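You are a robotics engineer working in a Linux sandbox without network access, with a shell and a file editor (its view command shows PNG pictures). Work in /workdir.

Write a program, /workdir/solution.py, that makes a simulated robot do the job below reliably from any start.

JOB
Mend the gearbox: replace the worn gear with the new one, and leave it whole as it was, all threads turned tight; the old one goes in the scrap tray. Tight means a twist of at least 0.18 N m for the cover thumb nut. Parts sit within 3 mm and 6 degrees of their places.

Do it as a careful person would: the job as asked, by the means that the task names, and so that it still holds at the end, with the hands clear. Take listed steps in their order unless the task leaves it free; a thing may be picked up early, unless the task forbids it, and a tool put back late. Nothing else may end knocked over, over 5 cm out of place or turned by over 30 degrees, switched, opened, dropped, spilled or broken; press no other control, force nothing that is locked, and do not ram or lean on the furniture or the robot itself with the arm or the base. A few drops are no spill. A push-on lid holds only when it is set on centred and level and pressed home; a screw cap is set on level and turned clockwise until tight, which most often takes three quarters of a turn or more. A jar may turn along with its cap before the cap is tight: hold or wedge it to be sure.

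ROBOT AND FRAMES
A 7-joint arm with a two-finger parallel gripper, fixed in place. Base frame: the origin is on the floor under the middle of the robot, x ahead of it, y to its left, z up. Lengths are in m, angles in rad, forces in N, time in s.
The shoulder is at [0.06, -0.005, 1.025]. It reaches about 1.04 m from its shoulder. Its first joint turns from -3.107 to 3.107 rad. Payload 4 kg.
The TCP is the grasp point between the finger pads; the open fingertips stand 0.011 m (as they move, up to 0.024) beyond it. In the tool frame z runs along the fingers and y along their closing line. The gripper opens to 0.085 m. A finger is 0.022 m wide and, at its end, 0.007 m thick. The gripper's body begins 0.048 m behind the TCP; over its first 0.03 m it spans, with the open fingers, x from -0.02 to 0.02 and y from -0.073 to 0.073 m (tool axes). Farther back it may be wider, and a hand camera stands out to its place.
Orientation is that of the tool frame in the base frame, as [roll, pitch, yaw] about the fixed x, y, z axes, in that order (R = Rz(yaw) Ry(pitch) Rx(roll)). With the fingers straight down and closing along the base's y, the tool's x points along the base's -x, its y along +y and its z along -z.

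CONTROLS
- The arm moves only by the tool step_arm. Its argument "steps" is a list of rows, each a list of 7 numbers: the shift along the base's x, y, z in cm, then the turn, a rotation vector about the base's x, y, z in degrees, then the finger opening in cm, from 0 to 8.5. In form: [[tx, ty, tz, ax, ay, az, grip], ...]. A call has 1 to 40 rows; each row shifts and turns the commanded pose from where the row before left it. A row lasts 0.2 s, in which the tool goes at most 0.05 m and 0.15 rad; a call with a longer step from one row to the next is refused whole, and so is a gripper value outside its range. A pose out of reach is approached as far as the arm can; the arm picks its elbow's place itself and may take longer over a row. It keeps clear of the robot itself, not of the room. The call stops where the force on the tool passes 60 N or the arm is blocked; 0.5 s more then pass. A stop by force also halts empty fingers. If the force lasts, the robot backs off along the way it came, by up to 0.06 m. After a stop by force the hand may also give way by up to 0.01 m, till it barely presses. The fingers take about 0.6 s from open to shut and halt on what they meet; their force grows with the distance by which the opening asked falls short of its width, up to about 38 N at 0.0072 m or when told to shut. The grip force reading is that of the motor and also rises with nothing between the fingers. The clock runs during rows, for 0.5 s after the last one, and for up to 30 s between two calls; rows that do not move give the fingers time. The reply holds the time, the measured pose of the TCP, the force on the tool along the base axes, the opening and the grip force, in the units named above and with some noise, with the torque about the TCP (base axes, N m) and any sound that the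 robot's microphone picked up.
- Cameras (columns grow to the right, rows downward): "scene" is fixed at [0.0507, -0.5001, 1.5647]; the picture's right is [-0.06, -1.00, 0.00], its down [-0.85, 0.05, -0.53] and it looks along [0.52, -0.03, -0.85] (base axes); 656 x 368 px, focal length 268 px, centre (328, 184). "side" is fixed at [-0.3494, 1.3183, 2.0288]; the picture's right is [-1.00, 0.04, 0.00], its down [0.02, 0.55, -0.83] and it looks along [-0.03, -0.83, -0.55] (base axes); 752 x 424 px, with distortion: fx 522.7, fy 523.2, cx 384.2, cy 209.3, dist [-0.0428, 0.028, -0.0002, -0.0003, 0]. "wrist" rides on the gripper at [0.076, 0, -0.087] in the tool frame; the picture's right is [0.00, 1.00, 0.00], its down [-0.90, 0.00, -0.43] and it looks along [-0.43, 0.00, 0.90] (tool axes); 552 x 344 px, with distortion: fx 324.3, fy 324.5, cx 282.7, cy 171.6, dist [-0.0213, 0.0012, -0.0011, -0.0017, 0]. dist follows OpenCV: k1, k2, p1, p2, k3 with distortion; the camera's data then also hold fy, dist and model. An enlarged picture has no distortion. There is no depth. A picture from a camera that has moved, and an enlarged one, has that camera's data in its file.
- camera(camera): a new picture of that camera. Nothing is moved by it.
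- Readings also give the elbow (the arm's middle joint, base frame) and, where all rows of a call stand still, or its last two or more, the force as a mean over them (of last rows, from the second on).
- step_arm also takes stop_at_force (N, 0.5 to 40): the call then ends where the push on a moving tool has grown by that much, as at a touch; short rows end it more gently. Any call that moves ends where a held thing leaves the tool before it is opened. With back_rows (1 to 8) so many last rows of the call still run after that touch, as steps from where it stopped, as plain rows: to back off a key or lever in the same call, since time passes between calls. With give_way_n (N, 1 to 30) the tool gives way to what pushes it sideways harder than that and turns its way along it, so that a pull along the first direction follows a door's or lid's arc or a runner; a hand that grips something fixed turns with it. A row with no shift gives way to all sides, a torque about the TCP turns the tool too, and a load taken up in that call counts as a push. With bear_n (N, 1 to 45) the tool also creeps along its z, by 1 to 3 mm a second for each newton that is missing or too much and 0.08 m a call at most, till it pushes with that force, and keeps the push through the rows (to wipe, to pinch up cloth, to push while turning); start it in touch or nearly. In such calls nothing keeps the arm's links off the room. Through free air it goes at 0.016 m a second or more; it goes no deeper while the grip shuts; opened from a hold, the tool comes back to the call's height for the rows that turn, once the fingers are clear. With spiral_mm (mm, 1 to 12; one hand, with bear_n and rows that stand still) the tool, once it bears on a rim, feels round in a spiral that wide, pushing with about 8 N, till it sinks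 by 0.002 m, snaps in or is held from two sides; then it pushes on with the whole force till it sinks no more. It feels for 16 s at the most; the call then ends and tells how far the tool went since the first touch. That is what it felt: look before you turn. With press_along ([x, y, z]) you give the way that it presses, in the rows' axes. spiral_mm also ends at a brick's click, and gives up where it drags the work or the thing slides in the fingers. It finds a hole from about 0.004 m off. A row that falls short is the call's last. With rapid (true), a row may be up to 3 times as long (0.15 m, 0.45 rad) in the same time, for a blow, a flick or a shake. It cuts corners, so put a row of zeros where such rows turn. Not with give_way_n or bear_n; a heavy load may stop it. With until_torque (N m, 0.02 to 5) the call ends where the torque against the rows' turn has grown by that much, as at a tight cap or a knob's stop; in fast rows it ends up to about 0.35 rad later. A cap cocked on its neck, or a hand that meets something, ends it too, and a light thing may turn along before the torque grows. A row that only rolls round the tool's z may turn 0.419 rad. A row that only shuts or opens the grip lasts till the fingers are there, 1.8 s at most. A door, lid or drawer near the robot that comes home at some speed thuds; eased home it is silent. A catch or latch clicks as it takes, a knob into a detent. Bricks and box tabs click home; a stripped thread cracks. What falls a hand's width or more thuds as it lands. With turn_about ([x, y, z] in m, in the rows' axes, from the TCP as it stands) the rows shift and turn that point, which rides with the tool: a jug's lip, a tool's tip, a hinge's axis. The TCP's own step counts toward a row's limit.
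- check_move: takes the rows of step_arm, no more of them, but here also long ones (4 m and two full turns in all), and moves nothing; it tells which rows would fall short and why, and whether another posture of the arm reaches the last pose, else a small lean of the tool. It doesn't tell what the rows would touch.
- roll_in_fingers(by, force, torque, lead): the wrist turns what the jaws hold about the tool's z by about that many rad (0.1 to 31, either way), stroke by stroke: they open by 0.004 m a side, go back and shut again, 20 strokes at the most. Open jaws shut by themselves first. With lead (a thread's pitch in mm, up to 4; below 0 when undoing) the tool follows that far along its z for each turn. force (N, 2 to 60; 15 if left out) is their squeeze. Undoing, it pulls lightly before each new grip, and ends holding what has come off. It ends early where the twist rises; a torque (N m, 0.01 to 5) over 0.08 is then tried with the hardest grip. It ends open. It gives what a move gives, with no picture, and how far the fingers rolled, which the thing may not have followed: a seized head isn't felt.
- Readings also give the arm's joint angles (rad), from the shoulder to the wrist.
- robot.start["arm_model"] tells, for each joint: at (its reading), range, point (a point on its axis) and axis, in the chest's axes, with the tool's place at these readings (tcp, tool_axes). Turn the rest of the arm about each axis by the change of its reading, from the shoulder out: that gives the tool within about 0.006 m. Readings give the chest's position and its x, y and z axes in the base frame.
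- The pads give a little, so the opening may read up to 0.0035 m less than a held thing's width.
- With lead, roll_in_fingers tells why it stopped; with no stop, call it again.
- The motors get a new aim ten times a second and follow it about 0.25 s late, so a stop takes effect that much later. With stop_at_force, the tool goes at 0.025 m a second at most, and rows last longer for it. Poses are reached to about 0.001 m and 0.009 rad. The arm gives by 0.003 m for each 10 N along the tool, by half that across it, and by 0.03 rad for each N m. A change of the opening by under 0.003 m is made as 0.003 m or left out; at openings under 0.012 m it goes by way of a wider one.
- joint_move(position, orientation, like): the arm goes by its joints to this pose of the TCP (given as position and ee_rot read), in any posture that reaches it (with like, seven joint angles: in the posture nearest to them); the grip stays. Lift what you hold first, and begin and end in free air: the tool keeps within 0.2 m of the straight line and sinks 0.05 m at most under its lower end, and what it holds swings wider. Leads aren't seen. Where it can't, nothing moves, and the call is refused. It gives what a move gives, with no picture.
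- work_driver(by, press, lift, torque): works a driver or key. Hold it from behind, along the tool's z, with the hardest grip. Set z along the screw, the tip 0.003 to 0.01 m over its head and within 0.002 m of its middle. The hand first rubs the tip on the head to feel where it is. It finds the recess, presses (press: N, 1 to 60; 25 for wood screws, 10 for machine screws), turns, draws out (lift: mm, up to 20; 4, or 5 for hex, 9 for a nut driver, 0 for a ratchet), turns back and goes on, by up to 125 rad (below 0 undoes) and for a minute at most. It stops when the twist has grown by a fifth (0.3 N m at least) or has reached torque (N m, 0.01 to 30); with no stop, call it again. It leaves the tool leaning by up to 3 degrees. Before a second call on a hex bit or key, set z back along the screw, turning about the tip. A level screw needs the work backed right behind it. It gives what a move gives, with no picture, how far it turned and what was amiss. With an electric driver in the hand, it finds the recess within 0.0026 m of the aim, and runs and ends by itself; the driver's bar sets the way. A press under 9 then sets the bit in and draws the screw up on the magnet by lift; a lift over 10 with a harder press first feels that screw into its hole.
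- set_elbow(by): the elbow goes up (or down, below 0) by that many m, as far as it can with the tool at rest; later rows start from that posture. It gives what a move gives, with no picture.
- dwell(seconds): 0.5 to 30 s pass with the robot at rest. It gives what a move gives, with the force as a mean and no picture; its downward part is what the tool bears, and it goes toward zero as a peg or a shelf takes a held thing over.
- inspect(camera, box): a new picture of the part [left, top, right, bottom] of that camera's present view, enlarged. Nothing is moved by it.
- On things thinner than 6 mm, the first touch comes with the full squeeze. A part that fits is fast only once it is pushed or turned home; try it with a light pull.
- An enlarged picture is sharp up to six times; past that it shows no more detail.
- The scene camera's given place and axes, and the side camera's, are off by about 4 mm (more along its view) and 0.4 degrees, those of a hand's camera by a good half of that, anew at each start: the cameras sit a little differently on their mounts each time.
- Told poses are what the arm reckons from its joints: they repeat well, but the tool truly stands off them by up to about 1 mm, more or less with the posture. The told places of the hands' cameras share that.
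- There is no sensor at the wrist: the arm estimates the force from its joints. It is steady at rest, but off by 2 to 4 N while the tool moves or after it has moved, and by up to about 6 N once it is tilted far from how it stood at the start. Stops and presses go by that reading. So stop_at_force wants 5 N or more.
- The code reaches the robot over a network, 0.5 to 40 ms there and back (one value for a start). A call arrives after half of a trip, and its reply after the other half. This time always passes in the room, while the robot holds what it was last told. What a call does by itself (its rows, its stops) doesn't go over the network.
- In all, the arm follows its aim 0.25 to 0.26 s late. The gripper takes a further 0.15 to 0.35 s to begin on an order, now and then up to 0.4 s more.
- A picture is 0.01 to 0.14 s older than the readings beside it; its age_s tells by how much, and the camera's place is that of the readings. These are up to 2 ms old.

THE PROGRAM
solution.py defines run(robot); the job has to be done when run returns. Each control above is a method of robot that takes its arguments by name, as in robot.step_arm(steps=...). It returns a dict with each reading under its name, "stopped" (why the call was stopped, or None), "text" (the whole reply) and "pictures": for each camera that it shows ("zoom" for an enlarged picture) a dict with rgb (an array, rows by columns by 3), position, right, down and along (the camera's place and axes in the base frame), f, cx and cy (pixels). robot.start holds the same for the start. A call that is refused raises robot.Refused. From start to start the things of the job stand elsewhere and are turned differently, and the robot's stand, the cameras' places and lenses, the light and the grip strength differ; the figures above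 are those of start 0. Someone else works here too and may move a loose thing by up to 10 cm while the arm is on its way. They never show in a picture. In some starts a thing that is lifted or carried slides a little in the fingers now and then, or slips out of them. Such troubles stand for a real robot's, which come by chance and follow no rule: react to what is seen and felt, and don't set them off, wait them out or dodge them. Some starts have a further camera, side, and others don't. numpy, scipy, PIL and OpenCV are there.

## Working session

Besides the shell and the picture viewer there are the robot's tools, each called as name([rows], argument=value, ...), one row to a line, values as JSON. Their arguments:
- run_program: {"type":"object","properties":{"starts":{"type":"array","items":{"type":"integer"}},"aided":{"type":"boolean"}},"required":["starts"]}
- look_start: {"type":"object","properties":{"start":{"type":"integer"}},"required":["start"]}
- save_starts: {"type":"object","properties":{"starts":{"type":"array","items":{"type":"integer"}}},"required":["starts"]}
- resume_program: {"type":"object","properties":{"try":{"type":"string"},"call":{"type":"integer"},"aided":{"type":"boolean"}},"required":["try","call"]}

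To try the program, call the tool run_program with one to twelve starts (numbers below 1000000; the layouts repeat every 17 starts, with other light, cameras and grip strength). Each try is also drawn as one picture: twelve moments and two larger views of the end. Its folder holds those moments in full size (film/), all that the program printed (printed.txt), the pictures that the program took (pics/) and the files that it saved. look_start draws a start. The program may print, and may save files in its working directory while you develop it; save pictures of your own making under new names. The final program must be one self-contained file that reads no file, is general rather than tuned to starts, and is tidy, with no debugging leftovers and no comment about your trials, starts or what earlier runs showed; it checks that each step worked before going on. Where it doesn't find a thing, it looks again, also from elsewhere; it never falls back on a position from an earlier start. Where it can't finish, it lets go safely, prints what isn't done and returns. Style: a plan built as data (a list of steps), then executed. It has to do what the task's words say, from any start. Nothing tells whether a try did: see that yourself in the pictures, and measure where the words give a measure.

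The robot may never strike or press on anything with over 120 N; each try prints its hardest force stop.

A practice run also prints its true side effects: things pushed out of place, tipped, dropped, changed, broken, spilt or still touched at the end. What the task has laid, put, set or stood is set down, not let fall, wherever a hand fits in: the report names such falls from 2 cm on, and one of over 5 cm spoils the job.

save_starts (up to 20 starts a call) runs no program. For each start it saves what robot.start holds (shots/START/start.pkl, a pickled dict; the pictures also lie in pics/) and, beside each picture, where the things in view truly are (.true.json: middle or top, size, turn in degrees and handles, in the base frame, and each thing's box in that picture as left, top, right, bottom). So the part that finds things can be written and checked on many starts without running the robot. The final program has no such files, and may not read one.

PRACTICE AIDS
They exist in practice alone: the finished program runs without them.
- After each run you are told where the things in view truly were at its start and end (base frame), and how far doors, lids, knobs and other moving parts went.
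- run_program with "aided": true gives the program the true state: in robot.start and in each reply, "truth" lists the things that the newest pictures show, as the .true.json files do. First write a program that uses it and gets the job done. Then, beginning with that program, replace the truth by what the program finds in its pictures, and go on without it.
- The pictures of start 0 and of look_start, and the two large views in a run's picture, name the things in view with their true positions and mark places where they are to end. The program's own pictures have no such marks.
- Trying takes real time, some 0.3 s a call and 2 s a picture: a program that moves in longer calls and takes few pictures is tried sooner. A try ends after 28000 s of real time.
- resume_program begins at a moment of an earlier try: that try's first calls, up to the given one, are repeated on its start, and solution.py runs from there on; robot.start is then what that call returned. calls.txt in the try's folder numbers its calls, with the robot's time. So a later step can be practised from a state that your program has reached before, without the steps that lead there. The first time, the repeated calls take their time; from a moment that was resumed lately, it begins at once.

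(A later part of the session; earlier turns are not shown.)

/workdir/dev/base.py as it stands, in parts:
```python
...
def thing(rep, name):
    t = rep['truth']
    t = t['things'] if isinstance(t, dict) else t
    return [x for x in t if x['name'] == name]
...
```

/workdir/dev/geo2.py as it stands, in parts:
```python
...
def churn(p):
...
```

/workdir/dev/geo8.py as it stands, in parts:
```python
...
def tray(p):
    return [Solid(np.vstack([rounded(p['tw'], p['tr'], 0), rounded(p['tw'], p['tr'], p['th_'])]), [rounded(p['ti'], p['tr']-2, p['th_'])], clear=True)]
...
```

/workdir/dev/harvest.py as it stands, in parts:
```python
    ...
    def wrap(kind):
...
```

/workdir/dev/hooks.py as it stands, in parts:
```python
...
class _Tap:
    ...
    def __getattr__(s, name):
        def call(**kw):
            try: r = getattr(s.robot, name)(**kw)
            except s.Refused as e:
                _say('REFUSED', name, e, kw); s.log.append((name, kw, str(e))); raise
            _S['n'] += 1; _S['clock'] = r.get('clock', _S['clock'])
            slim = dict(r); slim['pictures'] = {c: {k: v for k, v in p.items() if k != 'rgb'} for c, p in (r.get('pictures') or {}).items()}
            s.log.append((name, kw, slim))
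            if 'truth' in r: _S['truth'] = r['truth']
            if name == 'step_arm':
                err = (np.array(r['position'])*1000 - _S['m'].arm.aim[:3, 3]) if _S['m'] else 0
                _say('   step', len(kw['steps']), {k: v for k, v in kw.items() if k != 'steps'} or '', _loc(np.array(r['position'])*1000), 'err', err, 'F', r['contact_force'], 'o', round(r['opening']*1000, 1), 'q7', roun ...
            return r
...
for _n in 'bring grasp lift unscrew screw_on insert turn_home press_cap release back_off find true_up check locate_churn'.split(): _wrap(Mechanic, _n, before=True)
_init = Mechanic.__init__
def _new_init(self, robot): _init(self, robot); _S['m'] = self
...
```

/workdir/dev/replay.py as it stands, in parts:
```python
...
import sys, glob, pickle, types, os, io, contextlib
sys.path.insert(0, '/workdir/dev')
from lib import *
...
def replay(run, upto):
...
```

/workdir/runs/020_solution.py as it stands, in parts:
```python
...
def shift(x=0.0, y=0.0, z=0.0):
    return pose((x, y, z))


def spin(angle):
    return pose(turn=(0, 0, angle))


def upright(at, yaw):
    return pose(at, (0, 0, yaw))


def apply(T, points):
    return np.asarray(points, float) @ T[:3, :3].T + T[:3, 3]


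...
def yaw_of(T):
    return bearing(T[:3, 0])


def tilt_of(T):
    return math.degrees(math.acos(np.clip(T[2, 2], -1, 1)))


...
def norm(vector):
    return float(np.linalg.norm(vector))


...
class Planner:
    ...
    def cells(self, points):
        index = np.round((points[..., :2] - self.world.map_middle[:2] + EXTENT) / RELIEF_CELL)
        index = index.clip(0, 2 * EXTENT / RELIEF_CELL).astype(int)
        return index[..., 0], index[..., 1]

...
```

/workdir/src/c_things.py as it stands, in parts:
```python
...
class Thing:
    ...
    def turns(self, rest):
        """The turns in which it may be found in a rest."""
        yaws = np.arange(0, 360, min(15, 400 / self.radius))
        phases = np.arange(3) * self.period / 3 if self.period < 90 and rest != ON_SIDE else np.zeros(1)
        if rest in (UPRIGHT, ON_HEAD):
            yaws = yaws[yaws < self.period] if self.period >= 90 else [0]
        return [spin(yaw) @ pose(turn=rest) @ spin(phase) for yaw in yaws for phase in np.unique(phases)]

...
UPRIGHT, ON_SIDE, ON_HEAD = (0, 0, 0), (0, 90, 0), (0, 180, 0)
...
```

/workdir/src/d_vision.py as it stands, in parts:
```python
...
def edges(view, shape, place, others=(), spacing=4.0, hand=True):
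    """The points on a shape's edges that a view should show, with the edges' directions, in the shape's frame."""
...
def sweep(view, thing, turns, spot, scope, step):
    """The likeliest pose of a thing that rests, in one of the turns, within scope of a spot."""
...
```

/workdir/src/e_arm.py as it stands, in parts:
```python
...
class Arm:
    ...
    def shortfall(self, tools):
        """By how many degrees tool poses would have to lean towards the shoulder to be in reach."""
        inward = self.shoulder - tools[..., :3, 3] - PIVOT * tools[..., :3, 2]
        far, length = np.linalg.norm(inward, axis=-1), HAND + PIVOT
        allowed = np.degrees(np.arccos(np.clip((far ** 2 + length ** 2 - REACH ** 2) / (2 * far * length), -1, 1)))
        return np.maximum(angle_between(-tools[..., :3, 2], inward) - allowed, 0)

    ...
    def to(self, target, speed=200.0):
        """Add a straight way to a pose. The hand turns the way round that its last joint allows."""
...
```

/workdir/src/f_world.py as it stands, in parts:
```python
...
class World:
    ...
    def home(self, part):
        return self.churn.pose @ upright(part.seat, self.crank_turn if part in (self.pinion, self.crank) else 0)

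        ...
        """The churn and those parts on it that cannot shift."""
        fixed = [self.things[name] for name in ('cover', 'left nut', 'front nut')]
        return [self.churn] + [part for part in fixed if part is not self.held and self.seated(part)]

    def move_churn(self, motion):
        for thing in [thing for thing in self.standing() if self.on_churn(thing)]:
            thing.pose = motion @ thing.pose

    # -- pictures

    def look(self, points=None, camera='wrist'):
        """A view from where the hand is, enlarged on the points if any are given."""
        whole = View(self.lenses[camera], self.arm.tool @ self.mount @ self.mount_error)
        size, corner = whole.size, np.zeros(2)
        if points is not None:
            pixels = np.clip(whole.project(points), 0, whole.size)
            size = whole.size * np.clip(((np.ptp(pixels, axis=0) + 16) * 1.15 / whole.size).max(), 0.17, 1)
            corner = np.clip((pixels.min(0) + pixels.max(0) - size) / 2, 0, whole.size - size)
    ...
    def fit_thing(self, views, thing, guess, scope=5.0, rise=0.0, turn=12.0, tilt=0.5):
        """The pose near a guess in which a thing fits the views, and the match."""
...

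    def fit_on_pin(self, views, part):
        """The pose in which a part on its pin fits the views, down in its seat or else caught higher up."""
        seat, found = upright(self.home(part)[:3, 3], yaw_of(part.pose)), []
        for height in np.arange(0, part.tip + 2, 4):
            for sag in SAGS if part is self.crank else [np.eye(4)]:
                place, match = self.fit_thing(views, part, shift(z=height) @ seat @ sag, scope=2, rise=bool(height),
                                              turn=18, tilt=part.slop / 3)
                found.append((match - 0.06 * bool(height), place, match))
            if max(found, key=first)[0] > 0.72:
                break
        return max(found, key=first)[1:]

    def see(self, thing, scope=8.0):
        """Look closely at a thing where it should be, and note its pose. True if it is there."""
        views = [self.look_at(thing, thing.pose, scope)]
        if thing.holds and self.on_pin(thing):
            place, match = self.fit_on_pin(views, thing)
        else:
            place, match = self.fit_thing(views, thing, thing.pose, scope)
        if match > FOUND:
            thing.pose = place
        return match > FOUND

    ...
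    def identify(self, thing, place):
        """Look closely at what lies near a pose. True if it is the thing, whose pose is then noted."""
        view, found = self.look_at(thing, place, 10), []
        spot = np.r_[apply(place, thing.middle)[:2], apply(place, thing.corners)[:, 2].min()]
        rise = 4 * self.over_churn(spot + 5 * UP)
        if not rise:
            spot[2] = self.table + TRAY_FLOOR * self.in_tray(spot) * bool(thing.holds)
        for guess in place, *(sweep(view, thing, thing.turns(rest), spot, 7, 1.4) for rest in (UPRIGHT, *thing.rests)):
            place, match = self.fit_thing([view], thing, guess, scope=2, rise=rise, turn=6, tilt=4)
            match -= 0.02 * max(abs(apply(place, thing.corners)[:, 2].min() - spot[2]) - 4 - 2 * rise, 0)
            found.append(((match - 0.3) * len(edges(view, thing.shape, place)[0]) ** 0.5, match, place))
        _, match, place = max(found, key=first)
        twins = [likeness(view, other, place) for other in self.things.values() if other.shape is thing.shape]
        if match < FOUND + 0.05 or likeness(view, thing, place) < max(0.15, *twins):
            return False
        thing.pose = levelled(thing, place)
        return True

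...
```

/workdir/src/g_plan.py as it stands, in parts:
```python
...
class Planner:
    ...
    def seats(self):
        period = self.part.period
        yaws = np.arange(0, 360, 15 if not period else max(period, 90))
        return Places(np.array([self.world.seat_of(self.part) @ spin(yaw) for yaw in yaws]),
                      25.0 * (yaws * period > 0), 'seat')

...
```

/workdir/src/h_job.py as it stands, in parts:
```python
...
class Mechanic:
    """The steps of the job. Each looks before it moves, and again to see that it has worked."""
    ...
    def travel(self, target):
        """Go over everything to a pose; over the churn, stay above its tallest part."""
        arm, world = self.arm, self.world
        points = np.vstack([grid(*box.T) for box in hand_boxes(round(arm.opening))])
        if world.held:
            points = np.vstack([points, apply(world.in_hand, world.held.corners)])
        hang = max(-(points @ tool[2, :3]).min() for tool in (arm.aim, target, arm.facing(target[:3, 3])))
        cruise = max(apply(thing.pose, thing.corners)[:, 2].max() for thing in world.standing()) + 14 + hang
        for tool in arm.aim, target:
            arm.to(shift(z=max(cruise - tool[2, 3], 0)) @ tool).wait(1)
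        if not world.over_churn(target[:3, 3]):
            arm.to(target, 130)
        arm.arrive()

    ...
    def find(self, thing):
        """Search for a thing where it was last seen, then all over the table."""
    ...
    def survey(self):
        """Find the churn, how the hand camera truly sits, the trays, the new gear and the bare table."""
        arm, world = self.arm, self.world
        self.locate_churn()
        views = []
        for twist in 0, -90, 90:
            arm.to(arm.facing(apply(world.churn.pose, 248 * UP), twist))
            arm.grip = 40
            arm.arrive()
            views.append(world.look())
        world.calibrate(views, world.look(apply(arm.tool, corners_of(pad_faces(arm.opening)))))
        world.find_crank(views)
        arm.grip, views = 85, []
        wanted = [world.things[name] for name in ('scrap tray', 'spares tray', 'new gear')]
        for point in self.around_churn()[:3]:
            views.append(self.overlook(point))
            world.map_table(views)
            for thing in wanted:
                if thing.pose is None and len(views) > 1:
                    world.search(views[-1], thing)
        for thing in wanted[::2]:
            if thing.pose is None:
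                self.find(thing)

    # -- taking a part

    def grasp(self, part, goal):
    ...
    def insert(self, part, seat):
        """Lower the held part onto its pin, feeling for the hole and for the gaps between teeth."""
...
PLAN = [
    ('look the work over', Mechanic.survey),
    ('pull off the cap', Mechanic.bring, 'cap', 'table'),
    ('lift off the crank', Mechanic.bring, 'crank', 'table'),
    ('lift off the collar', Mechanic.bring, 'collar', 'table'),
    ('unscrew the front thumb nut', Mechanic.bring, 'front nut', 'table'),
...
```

```bash
cd /workdir; python - <<'E'
p='src/f_world.py'; s=open(p).read()
s=s.replace("def fit_on_pin(self, views, part):","def fit_on_pin(self, views, part, yaw):").replace("seat, found = upright(self.home(part)[:3, 3], yaw_of(part.pose)), []","seat, found = upright(self.home(part)[:3, 3], yaw), []")
s=s.replace("self.fit_on_pin(views, thing)","self.fit_on_pin(views, thing, yaw_of(thing.pose))")
old=s[s.index("        for guess in place, *(sweep"):s.index("        twins = ")]
new='''        for guess in place, *(sweep(view, thing, thing.turns(rest), spot, 7, 1.4) for rest in (UPRIGHT, *thing.rests)):
            place, match = self.fit_thing([view], thing, guess, scope=2, rise=rise, turn=6, tilt=4)
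            match -= 0.02 * max(abs(apply(place, thing.corners)[:, 2].min() - spot[2]) - 4 - 2 * rise, 0)
            found.append(((match - 0.3) * len(edges(view, thing.shape, place)[0]) ** 0.5, match, place))
        _, match, place = max(found, key=first)
        if thing.holds and rise and tilt_of(place) < 20 and norm((place - self.home(thing))[:2, 3]) < 12:
            pinned, nearly = self.fit_on_pin([view], thing, yaw_of(place))
            if nearly > match - 0.08:
                place, match = pinned, nearly
'''
s=s.replace(old,new)
open(p,'w').write(s)
E
cat dev/fake.py
```

```text
from lib import *
SRC = sorted(f[:-3] for f in os.listdir('/workdir/src') if f.endswith('.py'))
G = load_src(*SRC); globals().update(G)
from scipy.spatial import ConvexHull
_tri = {}
def faces(solid):
    if id(solid) not in _tri:
        out = []
        for pl in solid.planes:
            c = solid.corners[abs(solid.corners @ pl[:3] + pl[3]) < 0.03]
            if len(c) >= 3: out.append((pl, c))
        _tri[id(solid)] = out
    return _tri[id(solid)]
def render(cam, f, cx, cy, size, items, C):
    k = 2; W, H = size[0]*k, size[1]*k
    im = np.full((H, W, 3), 150, np.uint8); back = inv(cam)
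    def px(P):
        p = apply(back, P); z = np.maximum(p[:, 2:], 5)
        return np.round(np.clip(((cx, cy) + f*p[:, :2]/z)*k - 0.5, -2e4, 2e4)*16).astype(np.int32)
    def poly(P, col, convex=True):
        q = px(P)
        cv2.fillPoly(im, [cv2.convexHull(q) if convex else q], [int(c) for c in np.clip(col, 0, 255)], cv2.LINE_8, 4)
    for x in range(-490, 490, 70):
        for y in range(-190, 400, 59):
            P = apply(C, grid((x, x+70.5), (y, y+59.5), [0.0]))
            if apply(back, P)[:, 2].min() > 10: poly(P, (170, 110, 60))
    P = apply(C, [(-210, 185, 0), (210, 185, 0), (210, 260, 270), (-210, 260, 270)])
    if apply(back, P)[:, 2].min() > 10: poly(P, (230, 230, 230))
    L = []
    for shape, place, col in items:
        for i, s in enumerate(shape):
            P = apply(place, s.corners)
            if apply(back, P)[:, 2].max() > 5: L.append((P[:, 2].max() + 0.3*P[:, 2].min() - 1000*(s.radius > 85 and not s.clear), s, place, np.array(col)*(1 - 0.12*(i % 3))))
    for _, s, place, col in sorted(L, key=lambda t: t[0]):
        eye = apply(inv(place), cam[:3, 3])
        if s.clear:
            old = im.copy(); poly(apply(place, s.corners), col*0.5 + 130); im[:] = (0.65*old + 0.35*im).astype(np.uint8)
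            for r in s.rims: cv2.polylines(im, [px(apply(place, r))], True, (70, 90, 110), 2, cv2.LINE_8, 4)
            continue
        if not s.outline and len(s.rims) == 2 and len(s.rims[0]) > 40:
            a, b = sorted(s.rims, key=lambda r: -norm(r.mean(0) - eye))
            for t in np.linspace(0, 1, 9): poly(apply(place, a + t*(b - a)), col*(0.55 if t < 1 else 1), False)
            continue
        for pl, c in faces(s):
            if pl[:3] @ eye + pl[3] > 0: poly(apply(place, c), col*(0.5 + 0.5*abs(pl[2])) + 40*abs(pl[2])*(max(col) < 60))
        for r in s.rims:
            if np.ptp(r[:, 0]) > 1 and norm(r - r.mean(0))/len(r)**.5 < 9 and not s.hides(r, eye, -0.1).any() and np.ptp(r[:,0]) < 0.7*np.ptp(s.corners[:,0]): poly(apply(place, r), col*0.3)
    im = cv2.resize(im, size, interpolation=cv2.INTER_AREA)
    return np.clip(im + np.random.normal(0, 2, im.shape), 0, 255).astype(np.uint8)
class Fake:
    class Refused(Exception): pass
    def __init__(s, n, drops={}, moves={}, seed=0):
        s.start = pickle.load(open(f'/workdir/shots/{n}/start.pkl', 'rb')); s.rng = np.random.default_rng(seed)
        T = {}
        for f in glob.glob(f'/workdir/shots/{n}/pics/*.true.json'):
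            t = json.load(open(f)); T.update({x['name']: x for x in (t['things'] if isinstance(t, dict) else t)})
        s.t = make_things(); at = lambda x, z=748: upright([*np.array(x.get('centre', x.get('top'))[:2])*1000, z], x.get('yaw', -135))
        s.C = s.t['churn'].pose = at(T['ice cream churn'])
        for p in s.t.values():
            if p.holds: p.pose = s.C @ pose(p.seat)
        s.t['crank'].pose = s.t['crank'].pose @ SAGGING
        s.t['scrap tray'].pose = at(T['icream scrap']); s.t['new gear'].pose = at(T['new gear'], 752); s.t['spares tray'].pose = at(T['new gear'])
        s.model = Arm(s); s.tool = s.model.tool; s.q7 = s.model.twist; s.open = 85.0; s.held = None; s.clock = 0; s.calls = 0; s.pics = 0
        s.mount = inv(s.tool) @ camera_of(s.start['pictures']['wrist']); s.err = pose(s.rng.normal(0, 1.5, 3), s.rng.normal(0, .2, 3))
        s.lifts = 0; s.drops, s.moves = drops, moves; s.snapped = True; s.cpu = time.process_time(); s.compute = 0; s.warned = set()
    def reply(s, stopped=None, text=''):
        s.cpu = time.process_time()
        return dict(position=s.tool[:3, 3]/1000, ee_rot=Rotation.from_matrix(s.tool[:3, :3]).as_euler('xyz'), opening=s.open/1000, contact_force=[0, 0, 0], stopped=stopped, text=text, clock=s.clock, **{'joint angles': [0]*6 + [math.radians(s.q7)]})
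    def tick(s):
        s.calls += 1; d = time.process_time() - s.cpu; s.compute += d; s.clock += d
    def inspect(s, camera, box):
        s.tick(); s.pics += 1
        lens = s.start['pictures'][camera]; size = lens['rgb'].shape[1::-1]; k = size[0]/(box[2] - box[0])
        assert 0 <= box[0] < box[2] <= size[0] and 0 <= box[1] < box[3] <= size[1], box
        if camera != 'wrist': return dict(s.reply(), pictures={'zoom': lens})
        cam = s.tool @ s.mount; f, cx, cy = lens['f']*k, (lens['cx'] - box[0])*k, (lens['cy'] - box[1])*k
        items = [(p.shape, p.pose, p.colour) for p in s.t.values()] + [(fingers(round(s.open))[:2] + fingers(round(s.open))[3:5], s.tool, (15, 15, 15)), (pad_faces(s.open), shift(z=300) @ s.tool, (0, 0, 0))][:1]
        rgb = render(cam @ s.err, f, cx, cy, size, items, s.C)
        for face in pad_faces(s.open):
            p = apply(inv(s.mount @ s.err), face.rims[0]); cv2.fillConvexPoly(rgb, np.round(((cx - .5, cy - .5) + f*p[:, :2]/p[:, 2:])*16).astype(np.int32), (120, 120, 120), cv2.LINE_AA, 4)
        s.last_rgb = rgb
        if os.environ.get('PICS'): cv2.imwrite(f'/tmp/fake/{s.pics:03d}.png', rgb[..., ::-1])
        return dict(s.reply(), pictures={'zoom': dict(rgb=rgb, position=cam[:3, 3]/1000, right=cam[:3, 0], down=cam[:3, 1], along=cam[:3, 2], f=f, cx=cx, cy=cy)})
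    def sink(s, p, place, spiral=False):
        "how far below its floor"
        off = apply(inv(s.C), place[:3, 3]) - p.seat
        if norm(off[:2]) < 4 and tilt_of(place) < 12:
            good = norm(off[:2]) < (3 if spiral or p.thread is not None else 1.0) or off[2] < p.mouth - 1
            floor = 0 if good else p.mouth
            if p.thread is not None: floor = 5*(1 - p.thread/THREAD)
            if p.name == 'cap' and good and not s.snapped: floor = 1.8
            return floor - off[2]
        low = apply(place, p.corners)[:, 2].min(); mid = apply(inv(s.C) @ place, p.middle)
        if norm(mid[:2]) < 90: return 748 + (153 if s.t['cover'].pose[2, 3] > 850 and p.name != 'cover' else 111) - low
        return 748 + 4*any(norm((place - s.t[n].pose)[:2, 3]) < 50 for n in ('scrap tray', 'spares tray')) - low
    def grip(s, g):
        if s.held and g > s.open:
            p = s.held; s.held = None; fall = -s.sink(p, p.pose)
            if fall > 3: print('   FAKE: let fall', p.name, round(fall, 1))
            p.pose = shift(z=-fall) @ levelled(p, p.pose)
            off = apply(inv(s.C), p.pose[:3, 3]) - p.seat
            if p.name == 'crank' and norm(off) < 5: p.pose = p.pose @ SAGGING
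        if s.held: return
        if g == 0:
            for p in sorted(s.t.values(), key=lambda p: -p.holds[0].width if p.holds else 0):
                for h in p.holds:
                    c = apply(inv(s.tool) @ p.pose, h.centre); d = fingertip(h.width) - c[2]
                    if abs(c[0]) < 6 and abs(c[1]) < 6 and -1.5 < d < 9.5 and abs(s.tool[:3, 1] @ p.pose[:3, 2]) < .2 and s.open > h.width + 2:
                        s.held, s.open = p, h.width - (p.thread is not None); s.rel = shift(y=-c[1]) @ inv(s.tool) @ p.pose; s.z0 = s.tool[2, 3]; s.counted = False
                        if norm(c[:2]) > 1.5: print('   FAKE: grip offset', p.name, c[:2], round(d, 1))
                        return
        s.open = g
    def collide(s):
        for p in s.t.values():
            if p is s.held or norm(apply(p.pose, p.middle) - s.tool[:3, 3]) > p.radius + 200: continue
            q = apply(inv(s.tool) @ p.pose, p.skin[::2]); B = hand_boxes(round(s.open))
            hit = ((q[:, None] > B[:, 0] + 1) & (q[:, None] < B[:, 1] - 1)).all(2).any(0)
            if hit.any() and (p.name, s.lifts) not in s.warned: s.warned.add((p.name, s.lifts)); print('   FAKE: hand hits', p.name, np.nonzero(hit)[0], apply(inv(s.C), s.tool[:3, 3]))
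    def step_arm(s, steps, stop_at_force=None, bear_n=None, spiral_mm=None, press_along=None):
        s.tick(); assert 1 <= len(steps) <= 40; s.clock += 0.5; text = ''
        if bear_n:
            p = s.held; s.clock += 3
            if p.name == 'cap' and bear_n > 20: s.snapped = True; text = 'snap'
            off = (s.C @ pose(p.seat) - p.pose)[:3, 3]*(1, 1, 0)
            s.tool = pose(off + s.sink(p, p.pose, True)*UP) @ s.tool; p.pose = s.tool @ s.rel
            return s.reply('it sank' if spiral_mm else None, text)
        for r in steps:
            mv, tn, g = np.array(r[:3])*10, np.array(r[3:6]), r[6]*10
            roll = norm(mv) < .3 and norm(tn[:2]) < .2
            assert norm(mv) <= 50 and norm(tn) <= (24 if roll else 8.59) and 0 <= g <= 85, r
            if abs(g - s.open) > 1 and not (s.held and g == 0): s.clock += .6*(not mv.any()); s.grip(g)
            n = max(1, math.ceil(norm(mv)/(.3 if stop_at_force else 12))); s.clock += max(.2, norm(mv)/25*bool(stop_at_force))
            for _ in range(n):
                s.tool = pose(mv/n) @ about(s.tool[:3, 3], tn/n) @ s.tool
                tw, bend, span = s.model.posture(s.tool); s.q7 += wrap(tw - s.q7)
                if (abs(s.q7) > 172 and s.calls > 3) or span > 730 or bend > 117: print('   FAKE: limit', s.q7, bend, span)
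                p = s.held
                if p:
                    p.pose = s.tool @ s.rel; off = apply(inv(s.C), p.pose[:3, 3]) - p.seat
                    if p.thread is not None and norm(off[:2]) < 3 and off[2] < 7:
                        p.thread = max(0, p.thread - tn[2]/n)
                        if p.thread > THREAD: p.thread = THREAD; s.open = 26.9
                        if p.thread > 0 and off[2] > 5*(1 - p.thread/THREAD) + 3 and stop_at_force: return s.reply('force')
                    if p.name == 'cap' and off[2] > 5: s.snapped = False
                    if mv[2] < 0 and s.sink(p, p.pose) > 0 and abs(tn[2]) < 3:
                        if stop_at_force: return s.reply('force')
                        if s.sink(p, p.pose) > 3: print('   FAKE: rammed', p.name, s.sink(p, p.pose))
                    if s.tool[2, 3] > s.z0 + 45 and not s.counted:
                        s.counted = True; s.lifts += 1
                        if s.lifts in s.moves:
                            name, d = s.moves[s.lifts]; print('   FAKE: moved', name); m = s.C @ pose(d) @ inv(s.C)
                            for q in [q for q in s.t.values() if q is s.t[name] or (q is not p and name == 'churn' and q.pose[2, 3] > 850)]: q.pose = m @ q.pose
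                            if name == 'churn': s.C = s.t['churn'].pose
                        if s.lifts in s.drops:
                            rest, xy = s.drops[s.lifts]; s.held = None; s.open = 0
                            p.pose = p.resting(spin(s.rng.uniform(0, 360)) @ pose(turn=([UPRIGHT, *p.rests])[rest]), apply(s.C, xy))
                            print('   FAKE: dropped', p.name); return s.reply('the held thing left the tool')
            s.collide()
        return s.reply()
    def report(s):
        print('clock', round(s.clock), 'compute', round(s.compute), 'calls', s.calls, 'pics', s.pics)
        for n, p in s.t.items():
            if p.holds: o = inv(s.t['scrap tray'].pose if 'worn' in n else s.C @ pose(p.seat)) @ p.pose; print('  ', n, o[:3, 3], turn_of(o), p.thread)
if __name__ == '__main__':
    os.makedirs('/tmp/fake', exist_ok=True)
    r = Fake(int(sys.argv[1]), *[eval(a) for a in sys.argv[2:]])
    old = Mechanic.release
    def release(m, part, place):
        print(f'   t={r.clock:.0f} cpu={r.compute:.0f} release', part.name, apply(inv(r.C), place[:3, 3]), round(yaw_of(inv(r.C) @ place)), 'tilt', round(tilt_of(place)), 'lean', round(norm(lean_of(m.arm.tool))), 'twist', round(m.arm.twist)); old(m, part, place)
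    Mechanic.release = release
    run(r); r.report()
```

```bash
cd /workdir; sed -i "s/SAGGING/SAGS[0]/g; s/stopped=stopped, text=text,/stopped=stopped, text=text, heard=text,/" dev/fake.py; export OMP_NUM_THREADS=1 OPENBLAS_NUM_THREADS=1; (python -u dev/fake.py 0 > /tmp/f0.txt 2>&1 &) ; time python -u dev/fake.py 5 > /tmp/f5.txt 2>&1; sleep 5; cat /tmp/f0.txt | cut -c1-170; grep -v Done /tmp/f5.txt | cut -c1-170
```

```text
Done: look the work over
   t=48 cpu=10 release cap [-169.58   21.3     0.07] 30 tilt 0 lean 0 twist 65
Done: pull off the cap
   t=68 cpu=12 release crank [180.41 -43.59   0.08] -90 tilt 0 lean 0 twist 22
Done: lift off the crank
   t=86 cpu=13 release collar [ 159.18 -116.69    0.05] -30 tilt 0 lean 0 twist -7
Done: lift off the collar
   t=157 cpu=14 release front thumb nut [-148.49  -84.96    0.01] 150 tilt 0 lean 0 twist -4
Done: unscrew the front thumb nut
   t=230 cpu=15 release left thumb nut [-148.54   84.89    0.01] -150 tilt 0 lean 0 twist 68
Done: unscrew the left thumb nut
   t=249 cpu=16 release cover [-409.6    -7.75    0.03] -90 tilt 0 lean 0 twist -31
Done: lift off the cover
   t=269 cpu=17 release pinion [-233.34   42.3     0.02] 60 tilt 0 lean 0 twist 30
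Done: take out the pinion
   t=288 cpu=19 release green gear [  84.79 -127.43    0.01] -90 tilt 0 lean 0 twist -104
Done: take out the green gear
   t=306 cpu=20 release worn gear [297.7  -71.25   4.34] -30 tilt 0 lean 0 twist -88
Done: lay the worn gear in the scrap tray
   t=331 cpu=20 release new gear [ -0.05   0.03 114.  ] 0 tilt 0 lean 0 twist -115
Done: fit the new gear
   t=352 cpu=21 release green gear [ 50.17  -0.11 113.99] 0 tilt 0 lean 0 twist -20
Done: fit the green gear
   t=373 cpu=22 release pinion [ 29.89  34.76 113.98] 0 tilt 0 lean 0 twist -52
Done: fit the pinion
   t=394 cpu=23 release cover [ -0.03   0.   147.98] 0 tilt 0 lean 0 twist 95
Done: fit the cover
   t=467 cpu=24 release left thumb nut [-62.36 -11.92 152.99] 84 tilt 0 lean 0 twist -36
Done: screw the left thumb nut tight
   t=542 cpu=25 release front thumb nut [ 34.07 -54.05 152.98] 30 tilt 0 lean 0 twist -15
Done: screw the front thumb nut tight
   t=561 cpu=26 release collar [ 29.98  34.85 152.94] -15 tilt 0 lean 0 twist -38
Done: fit the collar
   t=582 cpu=27 release crank [ 30.02  34.88 165.55] 0 tilt 0 lean 0 twist 98
Done: fit the crank
   t=605 cpu=28 release cap [ 30.    34.89 176.49] 15 tilt 0 lean 0 twist 82
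   FAKE: let fall cap 6.0
Done: press on the cap
Done: true up the crank
Done: check the gearbox
clock 613 compute 29 calls 319 pics 104
   new gear [-0.08  0.04  0.  ] [  -0.     0.  -141.4] None
   worn gear [0.01 0.2  4.23] [ -0.   -0.  -23.1] None
   green gear [-0.07 -0.26 -0.  ] [ 0. -0. -0.] None
   pinion [-0.25 -0.19 -0.  ] [ 0.   -0.    0.08] None
   cover [-0.11 -0.05 -0.01] [-0.    0.    0.01] None
   left nut [-0.1  -0.05  0.  ] [ -0.    -0.   130.66] 1760
   front nut [ 0.09 -0.02  0.  ] [   0.     0.  -178.8] 1760
   collar [-0.23 -0.28 -0.  ] [  0.  -0. -15.] None
   crank [-0.16 -0.03 -0.17] [ 0.   -3.    0.17] None
   cap [-0.  -0.   1.8] [-0.  0. 15.] None
   t=49 cpu=12 release cap [180.39 -31.79   0.06] 0 tilt 0 lean 7 twist 2
   t=68 cpu=13 release crank [-168.35   31.92    0.08] 0 tilt 0 lean 0 twist 78
   t=87 cpu=14 release collar [180.45  31.88   0.06] 0 tilt 0 lean 8 twist 33
   t=160 cpu=15 release front thumb nut [-159.15  -31.98    0.05] -120 tilt 0 lean 0 twist 88
   t=231 cpu=16 release left thumb nut [-148.52 -105.99    0.05] -120 tilt 0 lean 0 twist 96
   t=254 cpu=17 release cover [-428.43  -66.5     0.06] 90 tilt 0 lean 1 twist -34
   t=273 cpu=18 release pinion [ 148.51 -106.18    0.06] 0 tilt 0 lean 8 twist 1
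   t=292 cpu=19 release green gear [ -84.76 -127.33    0.04] 30 tilt 0 lean 0 twist 127
   t=311 cpu=20 release worn gear [297.74 -67.23   4.38] -30 tilt 0 lean 0 twist 57
   t=335 cpu=20 release new gear [ -0.05   0.05 114.02] 0 tilt 0 lean 0 twist -120
   t=360 cpu=21 release green gear [ 50.29  -0.01 114.01] 0 tilt 0 lean 0 twist 95
   t=382 cpu=22 release pinion [ 30.04  34.84 114.  ] 0 tilt 0 lean 8 twist 3
   t=403 cpu=23 release cover [ -0.11  -0.01 148.  ] 0 tilt 0 lean 1 twist -90
   t=479 cpu=24 release left thumb nut [-62.32 -11.93 153.  ] 125 tilt 0 lean 0 twist -40
   t=555 cpu=25 release front thumb nut [ 34.11 -53.98 152.98] 89 tilt 0 lean 0 twist -31
   t=575 cpu=26 release collar [ 29.64  35.1  152.94] 45 tilt 0 lean 7 twist -45
   t=596 cpu=27 release crank [ 30.03  35.05 165.53] 0 tilt 0 lean 3 twist 93
   t=621 cpu=28 release cap [ 29.92  35.05 176.43] 15 tilt 0 lean 7 twist 3
   FAKE: let fall cap 6.0
clock 628 compute 29 calls 321 pics 105
   new gear [-0.15  0.12  0.  ] [  -0.    -0.  -141.4] None
   worn gear [ 0.12 -0.06  4.26] [  0.    0.  -26.1] None
   green gear [ 0.21 -0.07  0.  ] [ 0. -0.  0.] None
   pinion [-0.02 -0.23 -0.  ] [0.  0.  0.1] None
   cover [0.32 0.29 0.03] [-0.    0.    0.19] None
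   left nut [-0.08 -0.05  0.  ] [   0.    0. -180.] 1760
   front nut [ 0.04 -0.1   0.  ] [  -0.    -0.  -113.6] 1760
   collar [-0.2  -0.39 -0.  ] [-0.    0.   45.26] None
   crank [ 0.1  -1.   -0.23] [-0.   -3.   -0.06] None
   cap [0.02 0.02 1.8 ] [ 0.  -0.  15.1] None
real	0m44.481s
user	0m43.927s
sys	0m0.281s
```

```bash
cd /workdir; python - <<'E'
p='src/g_plan.py'; s=open(p).read()
s=s.replace("25.0 * (yaws * period > 0), 'seat')","25.0 * (yaws > 0) * (self.part.thread is None), 'seat')")
open(p,'w').write(s)
p='src/h_job.py'; s=open(p).read()
s=s.replace("""            arm.to(target, 130)
""","""            arm.to(shift(z=min(40, arm.aim[2, 3] - target[2, 3])) @ target, 130).to(target, 50)
""")
s=s.replace("""            if thing.pose is None:
                self.find(thing)

    # -- taking""","""            if thing.pose is None:
                self.find(thing)
        world.square_up(wanted[2], wanted[1])

    # -- taking""")
open(p,'w').write(s)
p='src/f_world.py'; s=open(p).read()
s=s.replace("""    # -- pictures
""","""    def square_up(self, gear, tray):
        \"\"\"Of a gear's like turns, take the one in line with its tray and nearest to the churn's.\"\"\"
        yaw = yaw_of(self.churn.pose)
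        if tray.pose is not None:
            yaw += wrap(yaw_of(tray.pose) - yaw, tray.period)
        gear.pose = gear.pose @ spin(gear.period * round(wrap(yaw - yaw_of(gear.pose)) / gear.period))

    # -- pictures
""")
open(p,'w').write(s)
p='dev/hooks.py'; s=open(p).read()
s=s.replace("_init = Mechanic.__init__","PLAN[:] = [(st[0], getattr(Mechanic, st[1].__name__) if st[1].__name__ != 'bring' else Mechanic.bring, *st[2:]) for st in PLAN]\n_init = Mechanic.__init__")
s=s.replace("'o', round(r['opening']*1000, 1),","'T', r['wrist_torque'][2], 'o', round(r['opening']*1000, 1),")
open(p,'w').write(s)
E
export OMP_NUM_THREADS=1 OPENBLAS_NUM_THREADS=1; (python -u dev/fake.py 16 > /tmp/f0.txt 2>&1 &) ; /usr/bin/time -v python -u dev/fake.py 14 > /tmp/f5.txt 2>&1 || python -u dev/fake.py 14 > /tmp/f5.txt 2>&1; sleep 5; grep -v Done /tmp/f0.txt | cut -c1-170; grep -v Done /tmp/f5.txt | cut -c1-170 | grep -v '^\s[A-Z]' ; grep Maximum /tmp/f5.txt; free -m
```

```text
   t=59 cpu=12 release cap [169.79   0.05   0.07] -30 tilt 0 lean 0 twist -74
   t=78 cpu=13 release crank [177.09 -68.26   0.06] 30 tilt 0 lean 0 twist -42
   t=97 cpu=14 release collar [-169.63   42.43    0.03] 60 tilt 0 lean 0 twist 46
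   t=171 cpu=15 release front thumb nut [159.06  74.12   0.02] 60 tilt 0 lean 0 twist -65
   t=248 cpu=16 release left thumb nut [222.61  31.8    0.02] 30 tilt 0 lean 0 twist -80
   t=267 cpu=17 release cover [-417.77  -34.7     0.02] 90 tilt 0 lean 0 twist -35
   t=287 cpu=18 release pinion [-127.34 -127.43    0.02] 30 tilt 0 lean 0 twist 1
   t=306 cpu=19 release green gear [-148.48  -21.4     0.  ] 90 tilt 0 lean 0 twist 62
   t=324 cpu=20 release worn gear [316.85 -87.83   3.93] -30 tilt 0 lean 0 twist 61
   t=347 cpu=21 release new gear [  0.01  -0.04 113.99] 0 tilt 0 lean 0 twist 0
   t=369 cpu=22 release green gear [ 50.25  -0.03 114.  ] 0 tilt 0 lean 0 twist 5
   t=391 cpu=22 release pinion [ 30.02  34.88 113.99] 0 tilt 0 lean 0 twist 48
   t=412 cpu=23 release cover [ -0.07  -0.01 147.99] 0 tilt 0 lean 0 twist -90
   t=491 cpu=24 release left thumb nut [-62.38 -11.81 153.01] 90 tilt 0 lean 0 twist -30
   t=569 cpu=25 release front thumb nut [ 33.9  -54.17 153.  ] 89 tilt 0 lean 0 twist -31
   t=592 cpu=26 release collar [ 30.    34.89 152.96] 0 tilt 0 lean 0 twist 33
   t=613 cpu=27 release crank [ 29.88  34.85 165.54] 0 tilt 0 lean 0 twist -87
   t=636 cpu=28 release cap [ 29.93  34.77 176.46] 0 tilt 0 lean 0 twist -42
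   FAKE: let fall cap 6.0
clock 644 compute 30 calls 321 pics 104
   new gear [ 0.08 -0.07 -0.  ] [-0. -0.  0.] None
   worn gear [ 0.05 -0.18  4.06] [ -0.  -0. -26.] None
   green gear [ 0.08 -0.17  0.  ] [0. 0. 0.] None
   pinion [ 0.21 -0.14 -0.  ] [0. 0. 0.] None
   cover [-0.42 -0.06  0.01] [-0.    0.   -0.03] None
   left nut [-0.12  0.25  0.  ] [ -0.    -0.   -44.41] 1760
   front nut [-0.19 -0.32  0.  ] [ -0.    -0.   -83.88] 1760
   collar [ 0.34 -0.15 -0.  ] [ 0. -0. -0.] None
   crank [-0.1  -0.07 -0.01] [ 0.   -3.    0.02] None
   cap [ 0.03 -0.    1.8 ] [ 0.   0.  -0.1] None
   t=51 cpu=13 release cap [-180.22   31.86    0.09] 30 tilt 0 lean 0 twist -32
   t=71 cpu=14 release crank [175.72 -81.57   0.09] -60 tilt 0 lean 0 twist -119
   t=92 cpu=15 release collar [-180.21  -31.84    0.07] 0 tilt 0 lean 0 twist -3
   t=165 cpu=16 release front thumb nut [-243.95   52.91    0.05] -180 tilt 0 lean 0 twist 19
   t=238 cpu=17 release left thumb nut [-148.59   84.89    0.06] -90 tilt 0 lean 0 twist 127
   t=258 cpu=19 release cover [-374.12   78.31    0.04] 0 tilt 0 lean 0 twist 72
   t=277 cpu=20 release pinion [ 127.28 -127.45    0.04] 0 tilt 0 lean 0 twist 15
   t=295 cpu=21 release green gear [-148.5  -106.23    0.02] 30 tilt 0 lean 0 twist 16
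   t=313 cpu=21 release worn gear [304.06 -77.79   4.09] -30 tilt 0 lean 0 twist 70
   t=336 cpu=22 release new gear [  0.07  -0.03 114.01] 0 tilt 0 lean 0 twist 74
   t=357 cpu=23 release green gear [ 50.22  -0.09 113.99] 0 tilt 0 lean 0 twist 3
   t=378 cpu=24 release pinion [ 29.82  34.86 113.99] 0 tilt 0 lean 0 twist -59
   t=399 cpu=24 release cover [ -0.1    0.03 147.99] 0 tilt 0 lean 0 twist -76
   t=475 cpu=25 release left thumb nut [-62.36 -11.91 153.01] 165 tilt 0 lean 0 twist -15
   t=551 cpu=26 release front thumb nut [ 34.04 -54.04 152.99] 14 tilt 0 lean 0 twist -32
   t=571 cpu=27 release collar [ 29.96  34.9  152.96] 0 tilt 0 lean 0 twist 16
   t=595 cpu=28 release crank [ 29.67  35.   165.56] 0 tilt 0 lean 0 twist -74
   t=619 cpu=29 release cap [ 29.71  34.95 176.46] 0 tilt 0 lean 0 twist -29
   FAKE: let fall cap 6.0
clock 627 compute 30 calls 319 pics 104
   new gear [ 0.16 -0.12  0.  ] [0. 0. 0.] None
   worn gear [-0.   -0.05  4.07] [  0.   0. -56.] None
   green gear [ 0.06 -0.16  0.  ] [ 0.  0. -0.] None
   pinion [-0.4  -0.09 -0.  ] [-0.   0.   0.1] None
   cover [-0.5   0.14  0.01] [-0.   -0.    0.08] None
   left nut [-0.16  0.02  0.  ] [  -0.     -0.   -163.62] 1760
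   front nut [-0.07 -0.15  0.  ] [ -0.   -0.  141.6] 1760
   collar [-0.23 -0.43 -0.  ] [-0.  0. -0.] None
   crank [-0.8   0.09  0.06] [ 0.01 -3.    0.36] None
   cap [ 0.02 -0.    1.8 ] [-0.   -0.    0.11] None
               total        used        free      shared  buff/cache   available
Mem:            3984         323        3615          13         265        3660
Swap:              0           0           0
```

```bash
cd /workdir; cat >> dev/fake.py <<'E'
    import resource; print('peak MB', resource.getrusage(resource.RUSAGE_SELF).ru_maxrss//1024)
E
export OMP_NUM_THREADS=1 OPENBLAS_NUM_THREADS=1; (python -u dev/fake.py 7 "{1:(2,(150,-120,0)),3:(1,(-20,20,153))}" > /tmp/f0.txt 2>&1 &) ; python -u dev/fake.py 10 "{7:(1,(150,-120,0))}" "{2:('collar',(0,0,0)),9:('new gear',(30,90,-4))}" > /tmp/f5.txt 2>&1; sleep 25;  grep -v Done /tmp/f0.txt | cut -c1-170; grep -v Done /tmp/f5.txt | cut -c1-170
```

```text
   t=49 cpu=11 release cap [180.43  10.63   0.07] -30 tilt 0 lean 0 twist 27
   t=69 cpu=12 release crank [-168.43   31.94    0.08] 0 tilt 0 lean 0 twist 72
   t=88 cpu=13 release collar [180.41 -53.01   0.05] 0 tilt 0 lean 0 twist 13
   t=163 cpu=14 release front thumb nut [159.1   74.12   0.02] 60 tilt 0 lean 0 twist -64
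   t=238 cpu=15 release left thumb nut [-148.55  -84.82    0.02] -120 tilt 0 lean 0 twist 95
cover: there is no way to take it
cover: there is no way to take it
cover: there is no way to take it
cover: there is no way to take it
cover: there is no way to take it
cover: there is no way to take it
cover: there is no way to take it
cover: there is no way to take it
cover: there is no way to take it
Stopped: the cover did not get there in 9 tries. Not done: lift off the cover; take out the pinion; take out the green gear; lay the worn gear in the scrap tray; fit the 
clock 310 compute 52 calls 130 pics 49
   new gear [-275.77  -87.68 -110.  ] [  0.   0. -12.] None
   worn gear [-289.39  158.72  114.  ] [  0.   0. -17.] None
   green gear [-0.  0.  0.] [0. 0. 0.] None
   pinion [-0.  0.  0.] [0. 0. 0.] None
   cover [-0.  0.  0.] [0. 0. 0.] None
   left nut [ -86.43  -72.94 -153.  ] [  0.   0. 100.] 0
   front nut [ 125.1   128.13 -152.97] [-0.    0.   31.18] 0
   collar [ 150.37  -87.87 -152.95] [ 0. -0. -0.] None
   crank [-198.52   -2.88 -165.74] [-0.   -0.   -0.01] None
   cap [ 150.41  -24.21 -176.47] [  0.   0. -30.] None
peak MB 184
   t=51 cpu=11 release cap [-169.53   -0.      0.11] 30 tilt 0 lean 0 twist 53
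   t=71 cpu=13 release crank [180.4  -22.34   0.12] -90 tilt 0 lean 0 twist 15
   t=90 cpu=14 release collar [-180.23  -74.25    0.08] 30 tilt 0 lean 0 twist 3
   t=163 cpu=15 release front thumb nut [159.03 -95.62   0.04] 90 tilt 0 lean 0 twist -29
   t=235 cpu=16 release left thumb nut [243.82  31.84   0.04] 30 tilt 0 lean 0 twist -73
cover: there is no way to take it
cover: there is no way to take it
cover: there is no way to take it
cover: there is no way to take it
cover: there is no way to take it
cover: there is no way to take it
cover: there is no way to take it
cover: there is no way to take it
cover: there is no way to take it
Stopped: the cover did not get there in 9 tries. Not done: lift off the cover; take out the pinion; take out the green gear; lay the worn gear in the scrap tray; fit the 
clock 303 compute 49 calls 130 pics 49
   new gear [-323.85  -82.02 -110.  ] [0. 0. 1.] None
   worn gear [-341.62    2.27  114.  ] [ 0.  0. 14.] None
   green gear [-0.  0.  0.] [0. 0. 0.] None
   pinion [-0.  0.  0.] [0. 0. 0.] None
   cover [0. 0. 0.] [0. 0. 0.] None
   left nut [ 305.98   43.68 -152.97] [ 0.  -0.  57.1] 0
   front nut [ 125.06  -41.6  -152.97] [-0.   0.  91.6] 0
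   collar [-210.18 -109.06 -152.97] [-0.  0. 30.] None
   crank [ 150.45  -57.1  -165.7 ] [ -0.    -0.   -89.93] None
   cap [-199.53  -34.85 -176.48] [-0. -0. 30.] None
peak MB 184
```

```bash
cd /workdir; cat > /tmp/t.py <<'E'
import sys; sys.path.insert(0,'/workdir/dev')
from replay import *
ims=[]
for s in 0,5,7,10,14,16:
    G,m,rb=replay(f'020_start{s}',27); w=m.world
    P=G['Planner'](w,w.things['cover'])
    im=np.zeros(P.room.shape+(3,),np.uint8); size=P.room.shape
    im[...,1]=np.clip(P.room*3,0,200)+50*cv2.resize(w.bare,size,interpolation=0); im[...,2]=cv2.resize(w.blocked.astype(np.uint8),size,interpolation=0)*150; im[...,0]=np.clip(P.relief[2]*2,0,255)
    pts=G['grid'](np.arange(-560,561,10.),np.arange(-560,561,10.),[0.])+w.map_middle
    tools=np.array([G['pose'](p+[0,0,42])@G['FLIP'] for p in pts]); ok=m.arm.shortfall(tools)<0.1
    for p in pts[ok]: im[P.cells(p)]=255
    M=cv2.getRotationMatrix2D((280,280),45,1); im=cv2.warpAffine(im,M,size)
    ims.append(im[100:420])
cv2.imwrite('/tmp/a.png',np.vstack([np.hstack(ims[:3]),np.hstack(ims[3:])]))
E
python /tmp/t.py
```

```text
(no output)
```

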